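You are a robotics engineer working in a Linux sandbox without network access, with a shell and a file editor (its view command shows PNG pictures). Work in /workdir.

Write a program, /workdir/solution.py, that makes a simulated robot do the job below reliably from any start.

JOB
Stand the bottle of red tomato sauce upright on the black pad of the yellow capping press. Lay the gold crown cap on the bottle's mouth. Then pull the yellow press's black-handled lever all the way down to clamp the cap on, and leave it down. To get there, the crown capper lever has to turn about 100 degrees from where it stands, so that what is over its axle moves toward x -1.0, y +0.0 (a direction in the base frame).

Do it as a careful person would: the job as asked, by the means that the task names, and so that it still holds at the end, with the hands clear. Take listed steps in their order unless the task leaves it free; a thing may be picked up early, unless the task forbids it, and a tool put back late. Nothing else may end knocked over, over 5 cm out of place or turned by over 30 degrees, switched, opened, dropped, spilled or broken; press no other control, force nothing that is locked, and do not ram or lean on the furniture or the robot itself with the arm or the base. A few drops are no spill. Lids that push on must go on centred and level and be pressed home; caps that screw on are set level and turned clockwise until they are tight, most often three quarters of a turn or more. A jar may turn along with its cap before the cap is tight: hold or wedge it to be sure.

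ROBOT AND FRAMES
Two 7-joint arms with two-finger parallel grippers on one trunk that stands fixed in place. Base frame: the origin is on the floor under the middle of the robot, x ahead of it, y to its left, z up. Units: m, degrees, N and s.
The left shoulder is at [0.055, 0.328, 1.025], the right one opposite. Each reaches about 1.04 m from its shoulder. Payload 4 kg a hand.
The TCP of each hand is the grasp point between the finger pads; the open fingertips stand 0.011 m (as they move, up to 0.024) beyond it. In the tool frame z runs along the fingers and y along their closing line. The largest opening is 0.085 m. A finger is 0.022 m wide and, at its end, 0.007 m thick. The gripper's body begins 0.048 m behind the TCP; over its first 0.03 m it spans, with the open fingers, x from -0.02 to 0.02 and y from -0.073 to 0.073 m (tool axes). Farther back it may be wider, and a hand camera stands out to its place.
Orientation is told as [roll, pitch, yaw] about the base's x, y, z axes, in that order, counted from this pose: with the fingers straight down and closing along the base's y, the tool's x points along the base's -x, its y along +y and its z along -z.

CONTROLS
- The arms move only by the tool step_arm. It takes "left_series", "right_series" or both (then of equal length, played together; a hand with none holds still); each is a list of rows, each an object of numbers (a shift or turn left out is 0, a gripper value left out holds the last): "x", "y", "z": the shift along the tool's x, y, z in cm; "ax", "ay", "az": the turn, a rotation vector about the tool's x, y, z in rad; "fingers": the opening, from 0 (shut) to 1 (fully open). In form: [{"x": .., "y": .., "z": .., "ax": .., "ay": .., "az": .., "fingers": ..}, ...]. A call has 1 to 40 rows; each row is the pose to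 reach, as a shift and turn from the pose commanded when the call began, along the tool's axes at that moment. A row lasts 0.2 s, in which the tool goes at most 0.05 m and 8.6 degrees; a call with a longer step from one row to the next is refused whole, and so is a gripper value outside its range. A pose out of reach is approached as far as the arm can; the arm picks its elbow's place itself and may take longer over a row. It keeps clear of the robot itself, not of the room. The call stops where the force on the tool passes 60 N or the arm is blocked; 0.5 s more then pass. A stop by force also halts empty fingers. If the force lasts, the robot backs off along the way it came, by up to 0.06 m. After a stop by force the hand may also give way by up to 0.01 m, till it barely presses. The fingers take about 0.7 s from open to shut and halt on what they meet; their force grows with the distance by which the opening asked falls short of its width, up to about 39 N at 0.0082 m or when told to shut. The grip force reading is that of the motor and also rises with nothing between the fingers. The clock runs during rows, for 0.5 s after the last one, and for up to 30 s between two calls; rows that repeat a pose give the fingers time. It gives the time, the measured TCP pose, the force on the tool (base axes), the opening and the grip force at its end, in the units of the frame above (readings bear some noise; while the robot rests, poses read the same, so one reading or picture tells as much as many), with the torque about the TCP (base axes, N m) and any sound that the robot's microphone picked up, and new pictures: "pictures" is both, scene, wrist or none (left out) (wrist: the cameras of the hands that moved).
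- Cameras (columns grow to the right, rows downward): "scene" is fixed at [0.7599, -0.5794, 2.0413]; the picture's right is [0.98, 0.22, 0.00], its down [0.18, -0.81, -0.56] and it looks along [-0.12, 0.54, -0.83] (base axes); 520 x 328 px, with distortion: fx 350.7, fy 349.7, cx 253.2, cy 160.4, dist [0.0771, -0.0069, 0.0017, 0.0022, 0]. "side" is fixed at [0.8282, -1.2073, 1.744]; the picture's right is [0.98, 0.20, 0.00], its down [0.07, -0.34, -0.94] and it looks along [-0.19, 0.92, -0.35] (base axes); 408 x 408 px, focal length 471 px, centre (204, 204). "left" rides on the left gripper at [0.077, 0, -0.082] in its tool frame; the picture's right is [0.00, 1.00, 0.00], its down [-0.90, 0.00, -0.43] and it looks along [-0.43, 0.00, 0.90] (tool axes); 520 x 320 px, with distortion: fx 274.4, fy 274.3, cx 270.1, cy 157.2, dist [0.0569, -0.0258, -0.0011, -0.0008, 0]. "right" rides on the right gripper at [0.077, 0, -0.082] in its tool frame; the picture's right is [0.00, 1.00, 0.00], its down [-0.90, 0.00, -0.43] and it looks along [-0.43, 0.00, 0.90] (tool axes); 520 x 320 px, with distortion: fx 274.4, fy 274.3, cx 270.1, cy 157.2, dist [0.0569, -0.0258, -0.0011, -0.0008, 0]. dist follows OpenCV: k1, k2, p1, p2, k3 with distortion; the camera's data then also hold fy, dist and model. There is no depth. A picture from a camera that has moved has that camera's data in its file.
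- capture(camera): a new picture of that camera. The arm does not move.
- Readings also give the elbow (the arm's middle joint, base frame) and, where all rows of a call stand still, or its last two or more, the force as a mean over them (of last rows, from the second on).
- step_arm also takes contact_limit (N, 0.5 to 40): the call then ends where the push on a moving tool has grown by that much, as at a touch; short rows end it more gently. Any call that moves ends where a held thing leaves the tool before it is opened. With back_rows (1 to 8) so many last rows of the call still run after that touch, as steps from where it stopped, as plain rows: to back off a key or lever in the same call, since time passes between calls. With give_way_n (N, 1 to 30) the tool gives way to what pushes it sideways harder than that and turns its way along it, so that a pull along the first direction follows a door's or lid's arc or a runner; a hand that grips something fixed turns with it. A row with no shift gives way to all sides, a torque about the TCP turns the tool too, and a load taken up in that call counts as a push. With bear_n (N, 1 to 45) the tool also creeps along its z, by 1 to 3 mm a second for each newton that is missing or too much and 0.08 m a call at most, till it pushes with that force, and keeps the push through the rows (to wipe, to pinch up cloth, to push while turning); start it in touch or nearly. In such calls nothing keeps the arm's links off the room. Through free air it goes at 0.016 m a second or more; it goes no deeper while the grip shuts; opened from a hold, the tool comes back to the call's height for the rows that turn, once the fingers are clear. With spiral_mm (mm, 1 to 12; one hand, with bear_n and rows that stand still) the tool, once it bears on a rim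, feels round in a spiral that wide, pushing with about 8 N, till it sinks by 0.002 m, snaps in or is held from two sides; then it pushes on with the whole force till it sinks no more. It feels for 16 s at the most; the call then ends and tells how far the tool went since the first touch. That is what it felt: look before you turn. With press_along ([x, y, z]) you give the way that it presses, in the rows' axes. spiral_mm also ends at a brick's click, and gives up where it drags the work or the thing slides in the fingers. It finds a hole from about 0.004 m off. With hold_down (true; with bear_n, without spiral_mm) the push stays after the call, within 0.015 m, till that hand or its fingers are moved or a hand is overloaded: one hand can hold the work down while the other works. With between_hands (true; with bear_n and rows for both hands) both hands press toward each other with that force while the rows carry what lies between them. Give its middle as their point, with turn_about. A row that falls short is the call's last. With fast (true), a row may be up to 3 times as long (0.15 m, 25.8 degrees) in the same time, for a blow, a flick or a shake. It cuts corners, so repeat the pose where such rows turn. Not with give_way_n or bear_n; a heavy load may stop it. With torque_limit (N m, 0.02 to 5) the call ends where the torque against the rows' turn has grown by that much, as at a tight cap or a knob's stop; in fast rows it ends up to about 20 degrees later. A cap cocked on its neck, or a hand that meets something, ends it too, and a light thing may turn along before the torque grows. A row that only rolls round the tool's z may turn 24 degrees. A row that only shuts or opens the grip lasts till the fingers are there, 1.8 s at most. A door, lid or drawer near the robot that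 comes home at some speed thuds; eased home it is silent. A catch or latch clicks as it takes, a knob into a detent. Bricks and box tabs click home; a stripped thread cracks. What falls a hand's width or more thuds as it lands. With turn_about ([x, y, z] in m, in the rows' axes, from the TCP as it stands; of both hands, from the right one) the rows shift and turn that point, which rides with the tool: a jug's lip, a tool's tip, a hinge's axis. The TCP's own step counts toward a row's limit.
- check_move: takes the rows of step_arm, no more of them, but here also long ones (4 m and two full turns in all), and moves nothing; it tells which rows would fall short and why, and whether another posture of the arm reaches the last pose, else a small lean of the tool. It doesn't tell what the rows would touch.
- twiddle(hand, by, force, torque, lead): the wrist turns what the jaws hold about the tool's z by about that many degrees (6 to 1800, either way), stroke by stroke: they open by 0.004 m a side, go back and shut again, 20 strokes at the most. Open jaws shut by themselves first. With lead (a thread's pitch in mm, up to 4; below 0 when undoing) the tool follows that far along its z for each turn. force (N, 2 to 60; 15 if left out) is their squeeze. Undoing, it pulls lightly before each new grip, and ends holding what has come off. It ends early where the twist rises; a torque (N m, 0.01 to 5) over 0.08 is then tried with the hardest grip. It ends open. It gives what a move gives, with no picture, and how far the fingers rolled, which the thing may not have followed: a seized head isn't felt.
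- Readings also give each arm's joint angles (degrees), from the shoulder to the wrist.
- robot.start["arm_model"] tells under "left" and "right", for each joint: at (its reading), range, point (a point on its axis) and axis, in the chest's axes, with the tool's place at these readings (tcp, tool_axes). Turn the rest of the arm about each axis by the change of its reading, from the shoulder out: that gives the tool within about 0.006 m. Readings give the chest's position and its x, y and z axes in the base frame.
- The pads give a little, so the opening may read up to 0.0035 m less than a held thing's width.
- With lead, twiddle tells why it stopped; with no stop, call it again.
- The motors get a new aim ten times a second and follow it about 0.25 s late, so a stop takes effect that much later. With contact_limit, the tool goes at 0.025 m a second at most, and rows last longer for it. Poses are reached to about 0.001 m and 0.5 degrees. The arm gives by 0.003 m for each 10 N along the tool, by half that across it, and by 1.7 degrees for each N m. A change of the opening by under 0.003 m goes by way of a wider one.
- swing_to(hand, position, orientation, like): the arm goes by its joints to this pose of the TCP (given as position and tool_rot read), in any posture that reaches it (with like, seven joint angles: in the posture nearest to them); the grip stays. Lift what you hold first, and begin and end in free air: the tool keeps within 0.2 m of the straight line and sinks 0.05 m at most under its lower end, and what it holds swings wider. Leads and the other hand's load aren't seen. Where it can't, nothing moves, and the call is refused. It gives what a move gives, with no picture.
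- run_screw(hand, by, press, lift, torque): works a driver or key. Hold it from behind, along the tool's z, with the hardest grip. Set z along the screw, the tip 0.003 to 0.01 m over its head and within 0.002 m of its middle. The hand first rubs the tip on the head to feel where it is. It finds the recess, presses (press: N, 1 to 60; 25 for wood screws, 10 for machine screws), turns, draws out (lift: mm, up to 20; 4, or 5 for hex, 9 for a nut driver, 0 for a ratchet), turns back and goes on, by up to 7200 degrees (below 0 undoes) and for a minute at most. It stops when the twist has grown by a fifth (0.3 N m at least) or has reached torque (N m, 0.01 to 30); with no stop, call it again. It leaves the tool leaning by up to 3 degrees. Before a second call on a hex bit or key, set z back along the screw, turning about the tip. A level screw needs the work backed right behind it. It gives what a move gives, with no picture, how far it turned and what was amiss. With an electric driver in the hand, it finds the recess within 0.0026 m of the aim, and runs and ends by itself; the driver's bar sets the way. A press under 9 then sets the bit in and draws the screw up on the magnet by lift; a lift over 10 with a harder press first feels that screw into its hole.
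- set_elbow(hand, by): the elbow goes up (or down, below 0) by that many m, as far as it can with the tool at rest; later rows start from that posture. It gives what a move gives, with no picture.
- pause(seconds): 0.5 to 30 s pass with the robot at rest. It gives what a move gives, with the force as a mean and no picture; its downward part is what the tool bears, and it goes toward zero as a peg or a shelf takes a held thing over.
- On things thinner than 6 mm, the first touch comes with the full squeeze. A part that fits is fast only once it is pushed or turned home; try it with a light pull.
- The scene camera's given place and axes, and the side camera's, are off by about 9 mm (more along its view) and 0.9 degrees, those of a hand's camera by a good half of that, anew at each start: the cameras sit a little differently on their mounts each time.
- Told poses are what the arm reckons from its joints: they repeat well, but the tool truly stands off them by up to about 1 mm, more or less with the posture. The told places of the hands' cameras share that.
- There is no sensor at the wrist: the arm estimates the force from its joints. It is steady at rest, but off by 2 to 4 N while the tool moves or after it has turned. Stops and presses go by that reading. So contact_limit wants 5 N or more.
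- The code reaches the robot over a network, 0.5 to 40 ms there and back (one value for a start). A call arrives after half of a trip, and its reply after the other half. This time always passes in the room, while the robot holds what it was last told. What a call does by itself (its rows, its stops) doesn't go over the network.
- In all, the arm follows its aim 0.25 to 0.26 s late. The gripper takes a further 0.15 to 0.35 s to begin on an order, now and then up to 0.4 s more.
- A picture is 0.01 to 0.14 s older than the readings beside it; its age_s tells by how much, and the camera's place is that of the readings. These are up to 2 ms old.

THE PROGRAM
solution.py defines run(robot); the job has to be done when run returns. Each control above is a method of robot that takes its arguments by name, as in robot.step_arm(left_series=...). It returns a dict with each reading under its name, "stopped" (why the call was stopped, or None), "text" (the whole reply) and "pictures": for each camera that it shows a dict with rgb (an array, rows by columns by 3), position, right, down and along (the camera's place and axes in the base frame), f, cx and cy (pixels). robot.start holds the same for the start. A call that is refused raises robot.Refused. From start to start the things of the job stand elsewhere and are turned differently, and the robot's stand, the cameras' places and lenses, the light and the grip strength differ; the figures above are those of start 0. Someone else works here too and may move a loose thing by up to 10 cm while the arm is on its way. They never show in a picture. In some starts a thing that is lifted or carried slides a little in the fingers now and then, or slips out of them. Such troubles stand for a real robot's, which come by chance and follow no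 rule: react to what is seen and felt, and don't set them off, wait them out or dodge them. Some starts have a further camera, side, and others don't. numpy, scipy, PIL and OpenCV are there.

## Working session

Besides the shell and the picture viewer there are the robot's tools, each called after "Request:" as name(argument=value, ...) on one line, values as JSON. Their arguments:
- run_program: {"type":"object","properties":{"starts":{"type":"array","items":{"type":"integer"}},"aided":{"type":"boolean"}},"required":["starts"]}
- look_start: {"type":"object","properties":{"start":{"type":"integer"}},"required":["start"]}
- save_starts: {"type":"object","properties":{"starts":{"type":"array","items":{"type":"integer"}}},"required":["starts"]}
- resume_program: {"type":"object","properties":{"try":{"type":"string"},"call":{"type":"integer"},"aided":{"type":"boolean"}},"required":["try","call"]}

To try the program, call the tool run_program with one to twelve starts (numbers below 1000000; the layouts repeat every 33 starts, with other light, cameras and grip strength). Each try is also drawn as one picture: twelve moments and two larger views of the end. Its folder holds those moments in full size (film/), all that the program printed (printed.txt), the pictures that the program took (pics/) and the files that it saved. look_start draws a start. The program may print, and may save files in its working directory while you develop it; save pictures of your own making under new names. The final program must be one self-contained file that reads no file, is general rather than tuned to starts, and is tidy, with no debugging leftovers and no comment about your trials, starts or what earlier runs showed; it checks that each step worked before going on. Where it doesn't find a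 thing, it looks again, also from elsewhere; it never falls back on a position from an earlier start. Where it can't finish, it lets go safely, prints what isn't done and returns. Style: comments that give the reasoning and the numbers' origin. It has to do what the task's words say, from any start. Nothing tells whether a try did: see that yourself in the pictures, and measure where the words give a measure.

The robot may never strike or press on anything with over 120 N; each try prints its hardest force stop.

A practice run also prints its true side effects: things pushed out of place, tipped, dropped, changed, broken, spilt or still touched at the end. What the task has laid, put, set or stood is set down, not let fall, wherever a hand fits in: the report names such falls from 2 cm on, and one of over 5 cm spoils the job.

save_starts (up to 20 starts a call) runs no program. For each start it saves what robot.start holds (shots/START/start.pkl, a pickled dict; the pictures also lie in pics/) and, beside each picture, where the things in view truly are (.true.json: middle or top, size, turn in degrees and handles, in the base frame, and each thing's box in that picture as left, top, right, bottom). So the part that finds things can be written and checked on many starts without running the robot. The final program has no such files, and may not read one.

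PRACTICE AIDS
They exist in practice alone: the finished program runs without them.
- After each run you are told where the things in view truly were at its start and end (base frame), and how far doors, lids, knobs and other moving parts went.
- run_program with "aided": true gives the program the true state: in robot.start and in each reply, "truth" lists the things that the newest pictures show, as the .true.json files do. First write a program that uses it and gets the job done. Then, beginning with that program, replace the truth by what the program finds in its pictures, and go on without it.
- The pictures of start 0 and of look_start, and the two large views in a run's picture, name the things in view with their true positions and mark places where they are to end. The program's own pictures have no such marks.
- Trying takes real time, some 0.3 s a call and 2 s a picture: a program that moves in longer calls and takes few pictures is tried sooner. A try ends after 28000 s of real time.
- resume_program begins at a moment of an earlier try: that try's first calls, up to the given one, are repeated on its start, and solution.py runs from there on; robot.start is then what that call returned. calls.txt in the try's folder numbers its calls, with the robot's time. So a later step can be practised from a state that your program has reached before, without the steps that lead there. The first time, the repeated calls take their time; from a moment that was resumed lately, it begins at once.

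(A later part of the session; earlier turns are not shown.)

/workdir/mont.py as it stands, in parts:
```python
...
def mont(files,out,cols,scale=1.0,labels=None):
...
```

Request:
run_program(starts=[3027,3028,3029,3030,3031,3032,3033,3034,3035])

```text
start 3027: the program ran to its end; ended at 268 s after 159 calls; force stops 0; side effects: none; picture: runs/065_start3027/film.png
truly, at the start (base frame, m): sauce bottle middle [0.583, -0.346, 0.97], turned 75.0 degrees; capper bottle stand top [0.736, -0.04, 0.87], turned -90.0 degrees; crown cap middle [0.631, 0.249, 0.863], turned -170.0 degrees; first sauce bottle mouth top [0.583, -0.346, 1.08], turned 75.0 degrees; crown capper lever middle [0.79, -0.084, 1.407], turned to 0.0 degrees (shut 0.0, open 105.0); brass weight middle [0.686, -0.5, 0.891], turned -90.0 degrees
truly, at the end (base frame, m): sauce bottle middle [0.737, -0.04, 0.98], turned 73.0 degrees; capper bottle stand top [0.736, -0.04, 0.87], turned -90.0 degrees; crown cap middle [-29.15, 37.85, -99.997], turned -175.0 degrees; first sauce bottle mouth top [0.737, -0.04, 1.09], turned 73.0 degrees; crown capper lever middle [0.599, -0.084, 1.247], turned to 103.2 degrees (shut 0.0, open 105.0); brass weight middle [0.686, -0.5, 0.891], turned -90.0 degrees
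truly, parts that move: crown capper lever turns from 0 (shut) to 105 (open) degrees: 0 at the start, 0 to 103.3 on the way, 103.2 at the end; crown capper ram slides from 0 (shut) to 88 (open) mm: 0 at the start, 0 to 86.5 on the way, 86.5 at the end; bottle corker ram slides from 0 (shut) to 100 (open) mm: 0 at the start, 0 to 0 on the way, 0 at the end; bottling bench cap drawer slides from 0 (shut) to 234 (open) mm: 0 at the start, 0 to 0 on the way, 0 at the end; bottling bench cork drawer slides from 0 (shut) to 234 (open) mm: 0 at the start, 0 to 0 on the way, 0 at the end; left balance pan slides from 0 (shut) to 20 (open) mm: 0 at the start, 0 to 0 on the way, 0 at the end; bottle corker lever turns from 0 (shut) to 105 (open) degrees: 0 at the start, 0 to 0 on the way, 0 at the end

start 3028: the program ran to its end; ended at 310 s after 184 calls; force stops 0; side effects: none; picture: runs/065_start3028/film.png
truly, at the start (base frame, m): sauce bottle middle [0.716, -0.432, 0.97], turned -147.0 degrees; capper bottle stand top [0.846, -0.054, 0.87], turned -135.0 degrees; crown cap middle [0.914, 0.017, 0.863], turned 13.0 degrees; first sauce bottle mouth top [0.716, -0.432, 1.08], turned -147.0 degrees; crown capper lever middle [0.852, -0.123, 1.407], turned to 0.0 degrees (shut 0.0, open 105.0); brass weight middle [0.436, -0.393, 0.883], turned -135.0 degrees; brass weight middle [0.485, -0.344, 0.891], turned -135.0 degrees; brass weight middle [0.397, -0.432, 0.878], turned -135.0 degrees; brass weight middle [0.365, -0.464, 0.874], turned -135.0 degrees; brass weight middle [0.337, -0.492, 0.871], turned -135.0 degrees; brass weight middle [0.273, -0.485, 0.868], turned -135.0 degrees; left balance pan middle [0.616, -0.566, 0.966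], slid to 0.0 (shut 0.0, open 0.02); soap block middle [0.223, -0.591, 0.879], turned -55.0 degrees; bottling bench label drawer middle [0.404, -0.46, 0.752], slid to 0.0 (shut 0.0, open 0.234); balance beam middle [0.528, -0.655, 0.934], turned to 0.0 degrees (shut 0.0, open 8.0); right balance pan middle [0.439, -0.743, 0.966], slid to 0.0 (shut 0.0, open 0.02)
truly, at the end (base frame, m): sauce bottle middle [0.846, -0.054, 0.98], turned -102.0 degrees; capper bottle stand top [0.846, -0.054, 0.87], turned -135.0 degrees; crown cap middle [6.505, 47.871, -99.997], turned 17.0 degrees; first sauce bottle mouth top [0.846, -0.054, 1.09], turned -102.0 degrees; crown capper lever middle [0.718, 0.012, 1.247], turned to 103.2 degrees (shut 0.0, open 105.0); brass weight middle [0.436, -0.393, 0.883], turned -135.0 degrees; brass weight middle [0.485, -0.344, 0.891], turned -135.0 degrees; brass weight middle [0.397, -0.432, 0.878], turned -135.0 degrees; brass weight middle [0.365, -0.464, 0.874], turned -135.0 degrees; brass weight middle [0.337, -0.492, 0.871], turned -135.0 degrees; brass weight middle [0.273, -0.485, 0.868], turned -135.0 degrees; left balance pan middle [0.616, -0.566, 0.966], slid to 0.0 (shut 0.0, open 0.02); soap block middle [0.223, -0.591, 0.879], turned -55.0 degrees; bottling bench label drawer middle [0.404, -0.46, 0.752], slid to 0.0 (shut 0.0, open 0.234); balance beam middle [0.528, -0.655, 0.934], turned to 0.0 degrees (shut 0.0, open 8.0); right balance pan middle [0.439, -0.743, 0.966], slid to 0.0 (shut 0.0, open 0.02)
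truly, parts that move: crown capper lever turns from 0 (shut) to 105 (open) degrees: 0 at the start, 0 to 103.3 on the way, 103.2 at the end; left balance pan slides from 0 (shut) to 20 (open) mm: 0 at the start, 0 to 0 on the way, 0 at the end; bottling bench label drawer slides from 0 (shut) to 234 (open) mm: 0 at the start, 0 to 0 on the way, 0 at the end; balance beam turns from 0 (shut) to 8 (open) degrees: 0 at the start, 0 to 0 on the way, 0 at the end; right balance pan slides from 0 (shut) to 20 (open) mm: 0 at the start, 0 to 0 on the way, 0 at the end; crown capper ram slides from 0 (shut) to 88 (open) mm: 0 at the start, 0 to 86.5 on the way, 86.5 at the end; bottle corker ram slides from 0 (shut) to 100 (open) mm: 0 at the start, 0 to 0 on the way, 0 at the end; bottle corker lever turns from 0 (shut) to 105 (open) degrees: 0 at the start, 0 to 0 on the way, 0 at the end

start 3029: the program ran to its end; ended at 323 s after 189 calls; force stops 0; side effects: none; picture: runs/065_start3029/film.png
truly, at the start (base frame, m): sauce bottle middle [0.843, -0.311, 0.97], turned 123.0 degrees; capper bottle stand top [0.81, -0.089, 0.87], turned -135.0 degrees; crown cap middle [0.875, 0.177, 0.863], turned 86.0 degrees; first sauce bottle mouth top [0.843, -0.311, 1.08], turned 123.0 degrees; crown capper lever middle [0.817, -0.158, 1.407], turned to 0.0 degrees (shut 0.0, open 105.0); brass weight middle [0.45, -0.379, 0.891], turned -135.0 degrees; brass weight middle [0.4, -0.429, 0.883], turned -135.0 degrees; brass weight middle [0.361, -0.467, 0.878], turned -135.0 degrees; brass weight middle [0.33, -0.499, 0.874], turned -135.0 degrees; brass weight middle [0.301, -0.528, 0.871], turned -135.0 degrees; left balance pan middle [0.581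, -0.602, 0.966], slid to 0.0 (shut 0.0, open 0.02); bottling bench label drawer middle [0.369, -0.496, 0.752], slid to 0.0 (shut 0.0, open 0.234); balance beam middle [0.493, -0.691, 0.934], turned to 0.0 degrees (shut 0.0, open 8.0); soap block middle [0.188, -0.626, 0.879], turned -55.0 degrees
truly, at the end (base frame, m): sauce bottle middle [0.81, -0.088, 0.98], turned 123.0 degrees; capper bottle stand top [0.81, -0.089, 0.87], turned -135.0 degrees; crown cap middle [6.47, 47.836, -99.997], turned 91.0 degrees; first sauce bottle mouth top [0.81, -0.088, 1.09], turned 123.0 degrees; crown capper lever middle [0.683, -0.024, 1.247], turned to 103.2 degrees (shut 0.0, open 105.0); brass weight middle [0.45, -0.379, 0.891], turned -135.0 degrees; brass weight middle [0.4, -0.429, 0.883], turned -135.0 degrees; brass weight middle [0.361, -0.467, 0.878], turned -135.0 degrees; brass weight middle [0.33, -0.499, 0.874], turned -135.0 degrees; brass weight middle [0.301, -0.528, 0.871], turned -135.0 degrees; left balance pan middle [0.581, -0.602, 0.966], slid to 0.0 (shut 0.0, open 0.02); bottling bench label drawer middle [0.369, -0.496, 0.752], slid to 0.0 (shut 0.0, open 0.234); balance beam middle [0.493, -0.691, 0.934], turned to 0.0 degrees (shut 0.0, open 8.0); soap block middle [0.188, -0.626, 0.879], turned -55.0 degrees
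truly, parts that move: crown capper lever turns from 0 (shut) to 105 (open) degrees: 0 at the start, 0 to 103.3 on the way, 103.2 at the end; left balance pan slides from 0 (shut) to 20 (open) mm: 0 at the start, 0 to 0 on the way, 0 at the end; bottling bench label drawer slides from 0 (shut) to 234 (open) mm: 0 at the start, 0 to 0 on the way, 0 at the end; balance beam turns from 0 (shut) to 8 (open) degrees: 0 at the start, 0 to 0 on the way, 0 at the end; crown capper ram slides from 0 (shut) to 88 (open) mm: 0 at the start, 0 to 86.5 on the way, 86.5 at the end; bottle corker ram slides from 0 (shut) to 100 (open) mm: 0 at the start, 0 to 0 on the way, 0 at the end; bottling bench cap drawer slides from 0 (shut) to 234 (open) mm: 0 at the start, 0 to 0 on the way, 0 at the end; bottling bench cork drawer slides from 0 (shut) to 234 (open) mm: 0 at the start, 0 to 0 on the way, 0 at the end

start 3030: the program ran to its end; ended at 219 s after 134 calls; force stops 0; side effects: none; picture: runs/065_start3030/film.png
truly, at the start (base frame, m): sauce bottle middle [0.266, -0.667, 0.97], turned 4.0 degrees; capper bottle stand top [0.61, -0.636, 0.87], turned 180.0 degrees; crown cap middle [0.76, -0.556, 0.863], turned -157.0 degrees; first sauce bottle mouth top [0.266, -0.667, 1.08], turned 4.0 degrees; crown capper lever middle [0.566, -0.69, 1.407], turned to 0.0 degrees (shut 0.0, open 105.0); brass weight middle [0.15, -0.586, 0.891], turned 180.0 degrees; left balance pan middle [0.085, -0.836, 0.966], slid to 0.0 (shut 0.0, open 0.02); brass weight middle [0.08, -0.586, 0.883], turned -180.0 degrees; brass weight middle [0.025, -0.586, 0.878], turned 180.0 degrees; balance beam middle [-0.04, -0.837, 0.934], turned to 0.0 degrees (shut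 0.0, open 8.0); right balance pan middle [-0.165, -0.836, 0.966], slid to 0.0 (shut 0.0, open 0.02); bottling bench label drawer middle [0.01, -0.611, 0.752], slid to 0.0 (shut 0.0, open 0.234)
truly, at the end (base frame, m): sauce bottle middle [0.61, -0.637, 0.98], turned 33.0 degrees; capper bottle stand top [0.61, -0.636, 0.87], turned 180.0 degrees; crown cap middle [38.5, 29.25, -99.997], turned -177.0 degrees; first sauce bottle mouth top [0.61, -0.637, 1.09], turned 33.0 degrees; crown capper lever middle [0.566, -0.499, 1.247], turned to 103.2 degrees (shut 0.0, open 105.0); left balance pan middle [0.085, -0.836, 0.966], slid to 0.0 (shut 0.0, open 0.02); brass weight middle [0.15, -0.586, 0.891], turned 180.0 degrees; brass weight middle [0.08, -0.586, 0.883], turned -180.0 degrees; brass weight middle [0.025, -0.586, 0.878], turned 180.0 degrees; balance beam middle [-0.04, -0.837, 0.934], turned to 0.0 degrees (shut 0.0, open 8.0); right balance pan middle [-0.165, -0.836, 0.966], slid to 0.0 (shut 0.0, open 0.02); bottling bench label drawer middle [0.01, -0.611, 0.752], slid to 0.0 (shut 0.0, open 0.234); crown capper ram middle [0.61, -0.636, 1.156], slid to 0.0865 (shut 0.0, open 0.088)
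truly, parts that move: crown capper lever turns from 0 (shut) to 105 (open) degrees: 0 at the start, 0 to 103.3 on the way, 103.2 at the end; left balance pan slides from 0 (shut) to 20 (open) mm: 0 at the start, 0 to 0 on the way, 0 at the end; balance beam turns from 0 (shut) to 8 (open) degrees: 0 at the start, 0 to 0 on the way, 0 at the end; right balance pan slides from 0 (shut) to 20 (open) mm: 0 at the start, 0 to 0 on the way, 0 at the end; bottling bench label drawer slides from 0 (shut) to 234 (open) mm: 0 at the start, 0 to 0 on the way, 0 at the end; crown capper ram slides from 0 (shut) to 88 (open) mm: 0 at the start, 0 to 86.6 on the way, 86.5 at the end; bottle corker ram slides from 0 (shut) to 100 (open) mm: 0 at the start, 0 to 0 on the way, 0 at the end; bottling bench cap drawer slides from 0 (shut) to 234 (open) mm: 0 at the start, 0 to 0 on the way, 0 at the end

start 3031: the program ran to its end; ended at 287 s after 176 calls; force stops 0; side effects: none; picture: runs/065_start3031/film.png
truly, at the start (base frame, m): sauce bottle middle [0.682, -0.321, 0.97], turned -6.0 degrees; capper bottle stand top [0.81, -0.089, 0.87], turned -135.0 degrees; crown cap middle [0.892, 0.037, 0.863], turned -24.0 degrees; first sauce bottle mouth top [0.682, -0.321, 1.08], turned -6.0 degrees; crown capper lever middle [0.817, -0.158, 1.407], turned to 0.0 degrees (shut 0.0, open 105.0); brass weight middle [0.45, -0.379, 0.891], turned -135.0 degrees; brass weight middle [0.4, -0.429, 0.883], turned -135.0 degrees; brass weight middle [0.361, -0.467, 0.878], turned -135.0 degrees; brass weight middle [0.33, -0.499, 0.874], turned -135.0 degrees; brass weight middle [0.301, -0.528, 0.871], turned -135.0 degrees; left balance pan middle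 [0.581, -0.602, 0.966], slid to 0.0 (shut 0.0, open 0.02); bottling bench label drawer middle [0.369, -0.496, 0.752], slid to 0.0 (shut 0.0, open 0.234); balance beam middle [0.493, -0.691, 0.934], turned to 0.0 degrees (shut 0.0, open 8.0); soap block middle [0.188, -0.626, 0.879], turned -55.0 degrees
truly, at the end (base frame, m): sauce bottle middle [0.812, -0.09, 0.98], turned -6.0 degrees; capper bottle stand top [0.81, -0.089, 0.87], turned -135.0 degrees; crown cap middle [6.47, 47.836, -99.997], turned -45.0 degrees; first sauce bottle mouth top [0.812, -0.09, 1.09], turned -6.0 degrees; crown capper lever middle [0.683, -0.024, 1.247], turned to 103.2 degrees (shut 0.0, open 105.0); brass weight middle [0.45, -0.379, 0.891], turned -135.0 degrees; brass weight middle [0.4, -0.429, 0.883], turned -135.0 degrees; brass weight middle [0.361, -0.467, 0.878], turned -135.0 degrees; brass weight middle [0.33, -0.499, 0.874], turned -135.0 degrees; brass weight middle [0.301, -0.528, 0.871], turned -135.0 degrees; left balance pan middle [0.581, -0.602, 0.966], slid to 0.0 (shut 0.0, open 0.02); bottling bench label drawer middle [0.369, -0.496, 0.752], slid to 0.0 (shut 0.0, open 0.234); balance beam middle [0.493, -0.691, 0.934], turned to 0.0 degrees (shut 0.0, open 8.0); soap block middle [0.188, -0.626, 0.879], turned -55.0 degrees
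truly, parts that move: crown capper lever turns from 0 (shut) to 105 (open) degrees: 0 at the start, 0 to 103.3 on the way, 103.2 at the end; left balance pan slides from 0 (shut) to 20 (open) mm: 0 at the start, 0 to 0 on the way, 0 at the end; bottling bench label drawer slides from 0 (shut) to 234 (open) mm: 0 at the start, 0 to 0 on the way, 0 at the end; balance beam turns from 0 (shut) to 8 (open) degrees: 0 at the start, 0 to 0 on the way, 0 at the end; crown capper ram slides from 0 (shut) to 88 (open) mm: 0 at the start, 0 to 86.5 on the way, 86.5 at the end; bottle corker ram slides from 0 (shut) to 100 (open) mm: 0 at the start, 0 to 0 on the way, 0 at the end; bottling bench cap drawer slides from 0 (shut) to 234 (open) mm: 0 at the start, 0 to 0 on the way, 0 at the end; right balance pan slides from 0 (shut) to 20 (open) mm: 0 at the start, 0 to 0 on the way, 0 at the end

start 3032: the program ran to its end; ended at 254 s after 153 calls; force stops 0; side effects: none; picture: runs/065_start3032/film.png
truly, at the start (base frame, m): sauce bottle middle [0.671, -0.197, 0.97], turned -15.0 degrees; capper bottle stand top [0.786, 0.11, 0.87], turned -90.0 degrees; crown cap middle [0.859, 0.216, 0.863], turned -48.0 degrees; first sauce bottle mouth top [0.671, -0.197, 1.08], turned -15.0 degrees; crown capper lever middle [0.84, 0.066, 1.407], turned to 0.0 degrees (shut 0.0, open 105.0); brass weight middle [0.736, -0.35, 0.891], turned -90.0 degrees; brass weight middle [0.736, -0.42, 0.883], turned -90.0 degrees
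truly, at the end (base frame, m): sauce bottle middle [0.787, 0.11, 0.98], turned 0.0 degrees; capper bottle stand top [0.786, 0.11, 0.87], turned -90.0 degrees; crown cap middle [-29.1, 38.0, -99.997], turned -74.0 degrees; first sauce bottle mouth top [0.787, 0.11, 1.09], turned 0.0 degrees; crown capper lever middle [0.649, 0.066, 1.247], turned to 103.2 degrees (shut 0.0, open 105.0); brass weight middle [0.736, -0.35, 0.891], turned -90.0 degrees; brass weight middle [0.736, -0.42, 0.883], turned -90.0 degrees
truly, parts that move: crown capper lever turns from 0 (shut) to 105 (open) degrees: 0 at the start, 0 to 103.3 on the way, 103.2 at the end; crown capper ram slides from 0 (shut) to 88 (open) mm: 0 at the start, 0 to 86.5 on the way, 86.5 at the end; bottle corker ram slides from 0 (shut) to 100 (open) mm: 0 at the start, 0 to 0 on the way, 0 at the end; bottle corker lever turns from 0 (shut) to 105 (open) degrees: 0 at the start, 0 to 0 on the way, 0 at the end; bottling bench cap drawer slides from 0 (shut) to 234 (open) mm: 0 at the start, 0 to 0 on the way, 0 at the end; bottling bench cork drawer slides from 0 (shut) to 234 (open) mm: 0 at the start, 0 to 0 on the way, 0 at the end; bottling bench label drawer slides from 0 (shut) to 234 (open) mm: 0 at the start, 0 to 0 on the way, 0 at the end; left balance pan slides from 0 (shut) to 20 (open) mm: 0 at the start, 0 to 0 on the way, 0 at the end

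start 3033: the program ran to its end; ended at 354 s after 218 calls; force stops 0; side effects: none; picture: runs/065_start3033/film.png
truly, at the start (base frame, m): sauce bottle middle [0.89, -0.354, 0.97], turned -45.0 degrees; capper bottle stand top [0.846, -0.054, 0.87], turned -135.0 degrees; crown cap middle [0.943, 0.013, 0.863], turned -171.0 degrees; first sauce bottle mouth top [0.89, -0.354, 1.08], turned -45.0 degrees; crown capper lever middle [0.852, -0.123, 1.407], turned to 0.0 degrees (shut 0.0, open 105.0); brass weight middle [0.436, -0.393, 0.883], turned -135.0 degrees; brass weight middle [0.485, -0.344, 0.891], turned -135.0 degrees; brass weight middle [0.397, -0.432, 0.878], turned -135.0 degrees; brass weight middle [0.365, -0.464, 0.874], turned -135.0 degrees; brass weight middle [0.337, -0.492, 0.871], turned -135.0 degrees; brass weight middle [0.273, -0.485, 0.868], turned -135.0 degrees; left balance pan middle [0.616, -0.566, 0.966], slid to 0.0 (shut 0.0, open 0.02); soap block middle [0.223, -0.591, 0.879], turned -55.0 degrees; bottling bench label drawer middle [0.404, -0.46, 0.752], slid to 0.0 (shut 0.0, open 0.234); balance beam middle [0.528, -0.655, 0.934], turned to 0.0 degrees (shut 0.0, open 8.0); right balance pan middle [0.439, -0.743, 0.966], slid to 0.0 (shut 0.0, open 0.02)
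truly, at the end (base frame, m): sauce bottle middle [0.846, -0.054, 0.98], turned -45.0 degrees; capper bottle stand top [0.846, -0.054, 0.87], turned -135.0 degrees; crown cap middle [6.505, 47.871, -99.997], turned -174.0 degrees; first sauce bottle mouth top [0.846, -0.054, 1.09], turned -45.0 degrees; crown capper lever middle [0.718, 0.012, 1.247], turned to 103.2 degrees (shut 0.0, open 105.0); brass weight middle [0.436, -0.393, 0.883], turned -135.0 degrees; brass weight middle [0.485, -0.344, 0.891], turned -135.0 degrees; brass weight middle [0.397, -0.432, 0.878], turned -135.0 degrees; brass weight middle [0.365, -0.464, 0.874], turned -135.0 degrees; brass weight middle [0.337, -0.492, 0.871], turned -135.0 degrees; brass weight middle [0.273, -0.485, 0.868], turned -135.0 degrees; left balance pan middle [0.616, -0.566, 0.966], slid to 0.0 (shut 0.0, open 0.02); soap block middle [0.223, -0.591, 0.879], turned -55.0 degrees; bottling bench label drawer middle [0.404, -0.46, 0.752], slid to 0.0 (shut 0.0, open 0.234); balance beam middle [0.528, -0.655, 0.934], turned to 0.0 degrees (shut 0.0, open 8.0); right balance pan middle [0.439, -0.743, 0.966], slid to 0.0 (shut 0.0, open 0.02)
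truly, parts that move: crown capper lever turns from 0 (shut) to 105 (open) degrees: 0 at the start, 0 to 103.3 on the way, 103.2 at the end; left balance pan slides from 0 (shut) to 20 (open) mm: 0 at the start, 0 to 0 on the way, 0 at the end; bottling bench label drawer slides from 0 (shut) to 234 (open) mm: 0 at the start, 0 to 0 on the way, 0 at the end; balance beam turns from 0 (shut) to 8 (open) degrees: 0 at the start, 0 to 0 on the way, 0 at the end; right balance pan slides from 0 (shut) to 20 (open) mm: 0 at the start, 0 to 0 on the way, 0 at the end; crown capper ram slides from 0 (shut) to 88 (open) mm: 0 at the start, 0 to 86.5 on the way, 86.5 at the end; bottle corker ram slides from 0 (shut) to 100 (open) mm: 0 at the start, 0 to 0 on the way, 0 at the end; bottle corker lever turns from 0 (shut) to 105 (open) degrees: 0 at the start, 0 to 0 on the way, 0 at the end

start 3034: the program ran to its end; ended at 353 s after 209 calls; force stops 0; side effects: none; picture: runs/065_start3034/film.png
truly, at the start (base frame, m): sauce bottle middle [0.548, -0.148, 0.97], turned 28.0 degrees; capper bottle stand top [0.81, -0.089, 0.87], turned -135.0 degrees; crown cap middle [0.849, 0.0, 0.863], turned 127.0 degrees; first sauce bottle mouth top [0.548, -0.148, 1.08], turned 28.0 degrees; crown capper lever middle [0.817, -0.158, 1.407], turned to 0.0 degrees (shut 0.0, open 105.0); brass weight middle [0.45, -0.379, 0.891], turned -135.0 degrees; brass weight middle [0.4, -0.429, 0.883], turned -135.0 degrees; brass weight middle [0.361, -0.467, 0.878], turned -135.0 degrees; brass weight middle [0.33, -0.499, 0.874], turned -135.0 degrees; brass weight middle [0.301, -0.528, 0.871], turned -135.0 degrees; left balance pan middle [0.581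, -0.602, 0.966], slid to 0.0 (shut 0.0, open 0.02); balance beam middle [0.493, -0.691, 0.934], turned to 0.0 degrees (shut 0.0, open 8.0); soap block middle [0.188, -0.626, 0.879], turned -55.0 degrees
truly, at the end (base frame, m): sauce bottle middle [0.811, -0.089, 0.98], turned 46.0 degrees; capper bottle stand top [0.81, -0.089, 0.87], turned -135.0 degrees; crown cap middle [6.47, 47.836, -99.997], turned 123.0 degrees; first sauce bottle mouth top [0.811, -0.089, 1.09], turned 46.0 degrees; crown capper lever middle [0.683, -0.024, 1.247], turned to 103.2 degrees (shut 0.0, open 105.0); brass weight middle [0.45, -0.379, 0.891], turned -135.0 degrees; brass weight middle [0.4, -0.429, 0.883], turned -135.0 degrees; brass weight middle [0.361, -0.467, 0.878], turned -135.0 degrees; brass weight middle [0.33, -0.499, 0.874], turned -135.0 degrees; brass weight middle [0.301, -0.528, 0.871], turned -135.0 degrees; left balance pan middle [0.581, -0.602, 0.966], slid to 0.0 (shut 0.0, open 0.02); balance beam middle [0.493, -0.691, 0.934], turned to 0.0 degrees (shut 0.0, open 8.0); soap block middle [0.188, -0.626, 0.879], turned -55.0 degrees
truly, parts that move: crown capper lever turns from 0 (shut) to 105 (open) degrees: 0 at the start, 0 to 103.3 on the way, 103.2 at the end; left balance pan slides from 0 (shut) to 20 (open) mm: 0 at the start, 0 to 0 on the way, 0 at the end; balance beam turns from 0 (shut) to 8 (open) degrees: 0 at the start, 0 to 0 on the way, 0 at the end; crown capper ram slides from 0 (shut) to 88 (open) mm: 0 at the start, 0 to 86.5 on the way, 86.5 at the end; bottling bench cap drawer slides from 0 (shut) to 234 (open) mm: 0 at the start, 0 to 0 on the way, 0 at the end; bottle corker ram slides from 0 (shut) to 100 (open) mm: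 0 at the start, 0 to 0 on the way, 0 at the end; right balance pan slides from 0 (shut) to 20 (open) mm: 0 at the start, 0 to 0 on the way, 0 at the end; bottling bench cork drawer slides from 0 (shut) to 234 (open) mm: 0 at the start, 0 to 0 on the way, 0 at the end

start 3035: the program ran to its end; ended at 248 s after 147 calls; force stops 0; side effects: none; picture: runs/065_start3035/film.png
truly, at the start (base frame, m): sauce bottle middle [0.959, -0.098, 0.97], turned -99.0 degrees; capper bottle stand top [0.736, 0.16, 0.87], turned -90.0 degrees; crown cap middle [0.611, 0.224, 0.863], turned 1.0 degrees; first sauce bottle mouth top [0.959, -0.098, 1.08], turned -99.0 degrees; crown capper lever middle [0.79, 0.116, 1.407], turned to 0.0 degrees (shut 0.0, open 105.0); brass weight middle [0.686, -0.3, 0.891], turned -90.0 degrees; brass weight middle [0.686, -0.37, 0.883], turned -90.0 degrees; brass weight middle [0.686, -0.425, 0.878], turned -90.0 degrees; crown capper ram middle [0.736, 0.16, 1.243], slid to 0.0 (shut 0.0, open 0.088); brass weight middle [0.686, -0.47, 0.874], turned -90.0 degrees; brass weight middle [0.686, -0.51, 0.871], turned -90.0 degrees
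truly, at the end (base frame, m): sauce bottle middle [0.736, 0.159, 0.98], turned -84.0 degrees; capper bottle stand top [0.736, 0.16, 0.87], turned -90.0 degrees; first sauce bottle mouth top [0.736, 0.159, 1.09], turned -84.0 degrees; crown capper lever middle [0.599, 0.116, 1.247], turned to 103.2 degrees (shut 0.0, open 105.0); brass weight middle [0.686, -0.3, 0.891], turned -90.0 degrees; brass weight middle [0.686, -0.37, 0.883], turned -90.0 degrees; crown capper ram middle [0.736, 0.16, 1.156], slid to 0.0865 (shut 0.0, open 0.088); brass weight middle [0.686, -0.425, 0.878], turned -90.0 degrees; brass weight middle [0.636, -0.55, 0.868], turned -90.0 degrees
truly, parts that move: crown capper lever turns from 0 (shut) to 105 (open) degrees: 0 at the start, 0 to 103.3 on the way, 103.2 at the end; crown capper ram slides from 0 (shut) to 88 (open) mm: 0 at the start, 0 to 86.5 on the way, 86.5 at the end; bottle corker ram slides from 0 (shut) to 100 (open) mm: 0 at the start, 0 to 0 on the way, 0 at the end; bottling bench cap drawer slides from 0 (shut) to 234 (open) mm: 0 at the start, 0 to 0 on the way, 0 at the end; left balance pan slides from 0 (shut) to 20 (open) mm: 0 at the start, 0 to 0 on the way, 0 at the end; balance beam turns from 0 (shut) to 8 (open) degrees: 0 at the start, 0 to 0 on the way, 0 at the end; bottle corker lever turns from 0 (shut) to 105 (open) degrees: 0 at the start, 0 to 0 on the way, 0 at the end
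```

```bash
cd /workdir; for d in runs/065_start*; do echo "$d: $(wc -c < $d/printed.txt) bytes"; done; ls runs/065_start3035/pics | grep png | tr '\n' ' '; echo; tail -45 runs/065_start3035/calls.txt | tr '\n' ';'; echo; for d in runs/06[345]_start*; do echo "$(basename $d) calls $(wc -l < $d/calls.txt) $(awk '{print $4}' $d/calls.txt | sort | uniq -c | awk '{printf "%s=%s ", $2, $1}')"; done; cat mont.py
```

```text
runs/065_start3027: 0 bytes
runs/065_start3028: 0 bytes
runs/065_start3029: 0 bytes
runs/065_start3030: 0 bytes
runs/065_start3031: 0 bytes
runs/065_start3032: 0 bytes
runs/065_start3033: 0 bytes
runs/065_start3034: 0 bytes
runs/065_start3035: 0 bytes
000_left.png 000_right.png 000_scene.png 000_side.png 003_left.png 007_left.png 012_left.png 017_left.png 018_scene.png 019_side.png 025_left.png 041_right.png 045_right.png 053_right.png 056_right.png 064_right.png 066_right.png 109_right.png 110_scene.png 111_side.png 116_right.png 121_right.png 123_right.png 131_right.png 138_right.png 
103 154.2 s step_arm;104 155.3 s step_arm;105 157.2 s step_arm;106 159.1 s step_arm;107 160.8 s step_arm;108 160.8 s capture;109 164.4 s step_arm;110 167.0 s step_arm;111 168.3 s step_arm;112 169.7 s step_arm;113 171.6 s step_arm;114 171.6 s capture;115 173.0 s step_arm;116 174.8 s step_arm;117 177.6 s swing_to;118 180.2 s swing_to;119 183.0 s swing_to;120 185.0 s swing_to;121 187.2 s swing_to;122 189.8 s swing_to;123 192.6 s swing_to;124 195.4 s swing_to;125 197.9 s swing_to;126 200.4 s swing_to;127 201.2 s step_arm;128 202.8 s step_arm;129 204.3 s step_arm;130 208.5 s step_arm;131 209.8 s step_arm;132 211.1 s step_arm;133 215.2 s step_arm;134 217.4 s step_arm;135 218.7 s step_arm;136 220.2 s step_arm;137 222.2 s step_arm;138 223.6 s swing_to;139 225.0 s swing_to;140 228.1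 s swing_to;141 228.8 s step_arm;142 229.7 s step_arm;143 234.7 s step_arm;144 240.2 s step_arm;145 241.7 s step_arm;146 244.7 s swing_to;147 247.8 s swing_to;
063_start3003 calls 156 capture=24 pause=13 step_arm=68 swing_to=51 
063_start3004 calls 219 capture=32 pause=13 step_arm=76 swing_to=98 
063_start3005 calls 137 capture=22 pause=15 step_arm=64 swing_to=36 
063_start3006 calls 180 capture=27 pause=12 step_arm=67 swing_to=74 
063_start3007 calls 132 capture=23 pause=7 step_arm=57 swing_to=45 
063_start3008 calls 277 capture=46 pause=39 step_arm=147 swing_to=45 
063_start3009 calls 164 capture=24 pause=17 step_arm=72 swing_to=51 
063_start3010 calls 205 capture=29 pause=15 step_arm=74 swing_to=87 
063_start3011 calls 160 capture=25 pause=18 step_arm=74 swing_to=43 
063_start3012 calls 179 capture=26 pause=13 step_arm=67 swing_to=73 
063_start3013 calls 177 capture=23 pause=18 step_arm=69 swing_to=67 
063_start3014 calls 161 capture=24 pause=20 step_arm=75 swing_to=42 
064_start3015 calls 153 capture=26 pause=10 step_arm=64 swing_to=53 
064_start3016 calls 178 capture=26 pause=9 step_arm=62 swing_to=81 
064_start3017 calls 203 capture=28 pause=14 step_arm=74 swing_to=87 
064_start3018 calls 170 capture=30 pause=7 step_arm=67 swing_to=66 
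064_start3019 calls 153 capture=24 pause=14 step_arm=72 swing_to=43 
064_start3020 calls 167 capture=25 pause=20 step_arm=76 swing_to=46 
064_start3021 calls 163 capture=25 pause=14 step_arm=73 swing_to=51 
064_start3022 calls 193 capture=26 pause=14 step_arm=68 swing_to=85 
064_start3023 calls 134 capture=22 pause=11 step_arm=60 swing_to=41 
064_start3024 calls 235 capture=37 pause=19 step_arm=98 swing_to=81 
064_start3025 calls 234 capture=39 pause=23 step_arm=104 swing_to=68 
064_start3026 calls 153 capture=22 pause=16 step_arm=65 swing_to=50 
065_start3027 calls 156 capture=21 pause=15 step_arm=63 swing_to=57 
065_start3028 calls 182 capture=25 pause=17 step_arm=70 swing_to=70 
065_start3029 calls 186 capture=26 pause=12 step_arm=66 swing_to=82 
065_start3030 calls 134 capture=21 pause=14 step_arm=62 swing_to=37 
065_start3031 calls 176 capture=29 pause=15 step_arm=75 swing_to=57 
065_start3032 calls 153 capture=23 pause=14 step_arm=64 swing_to=52 
065_start3033 calls 218 capture=36 pause=18 step_arm=85 swing_to=79 
065_start3034 calls 209 capture=34 pause=16 step_arm=83 swing_to=76 
065_start3035 calls 147 capture=21 pause=15 step_arm=64 swing_to=47 
import sys,cv2,numpy as np
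def mont(files,out,cols,scale=1.0,labels=None):
    ims=[]
    for i,f in enumerate(files):
        im=cv2.imread(f) if isinstance(f,str) else f
        if im is None: continue
        im=cv2.resize(im,None,fx=scale,fy=scale,interpolation=cv2.INTER_CUBIC if scale>1 else cv2.INTER_AREA)
        lab=labels[i] if labels else (f[-34:] if isinstance(f,str) else '')
        cv2.putText(im,str(lab),(3,14),0,0.45,(0,255,255),1)
        ims.append(im)
    H=max(i.shape[0] for i in ims);W=max(i.shape[1] for i in ims)
    rows=(len(ims)+cols-1)//cols
    o=np.zeros((rows*H,cols*W,3),np.uint8)
    for k,i in enumerate(ims):
        o[k//cols*H:k//cols*H+i.shape[0],k%cols*W:k%cols*W+i.shape[1]]=i
    cv2.imwrite(out,o)
if __name__=='__main__':
    mont(sys.argv[4:],sys.argv[1],int(sys.argv[2]),float(sys.argv[3]))
```

View /workdir/runs/065_start3035/film.png

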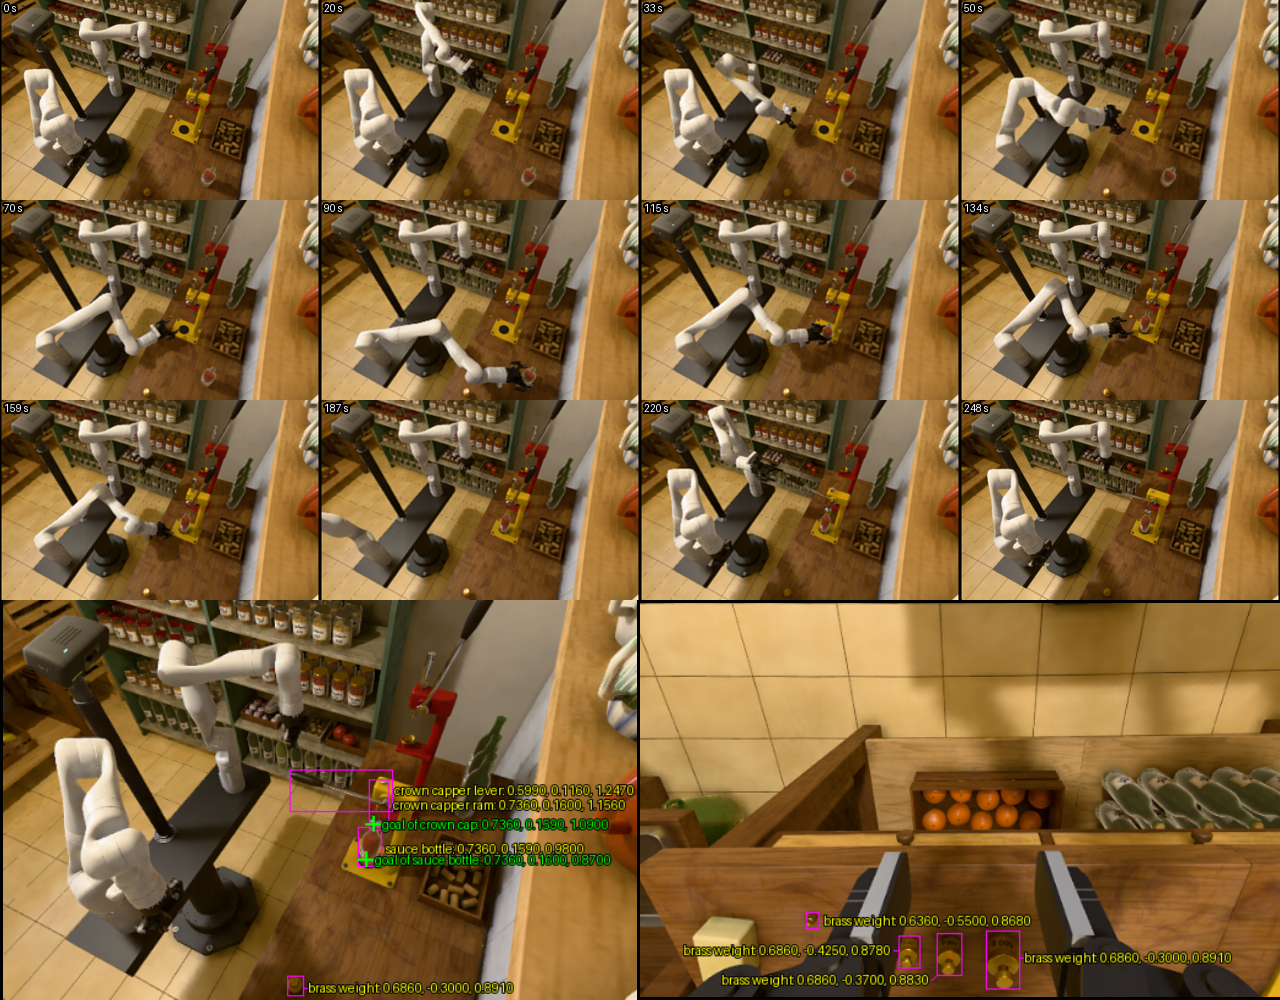

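```bash
cd /workdir; python3 - <<'E'
import cv2,glob
from mont import mont
d='runs/065_start3035/'
f=[d+'pics/%s_right.png'%k for k in ('121','123','131','138')]
last=sorted(glob.glob(d+'film/*.png'))
ims=[cv2.imread(x) for x in f]
for x in (last[0],last[-1]):
    im=cv2.imread(x); h,w=im.shape[:2]
    c=im[int(.42*h):int(.80*h),int(.44*w):int(.82*w)]
    ims.append(cv2.resize(c,(520,320),interpolation=cv2.INTER_CUBIC))
mont(ims,'chk3035.png',2,1.0,['121','123','131','138','scene start','scene end'])
d='runs/063_start3008/'
f=[x for x in sorted(glob.glob(d+'pics/*.png')) if ('left' in x or 'right' in x) and '000_' not in x]
print(len(f))
mont(f,'chk3008.png',7,0.42,[x[-13:-4] for x in f])
E
```

```text
40
```

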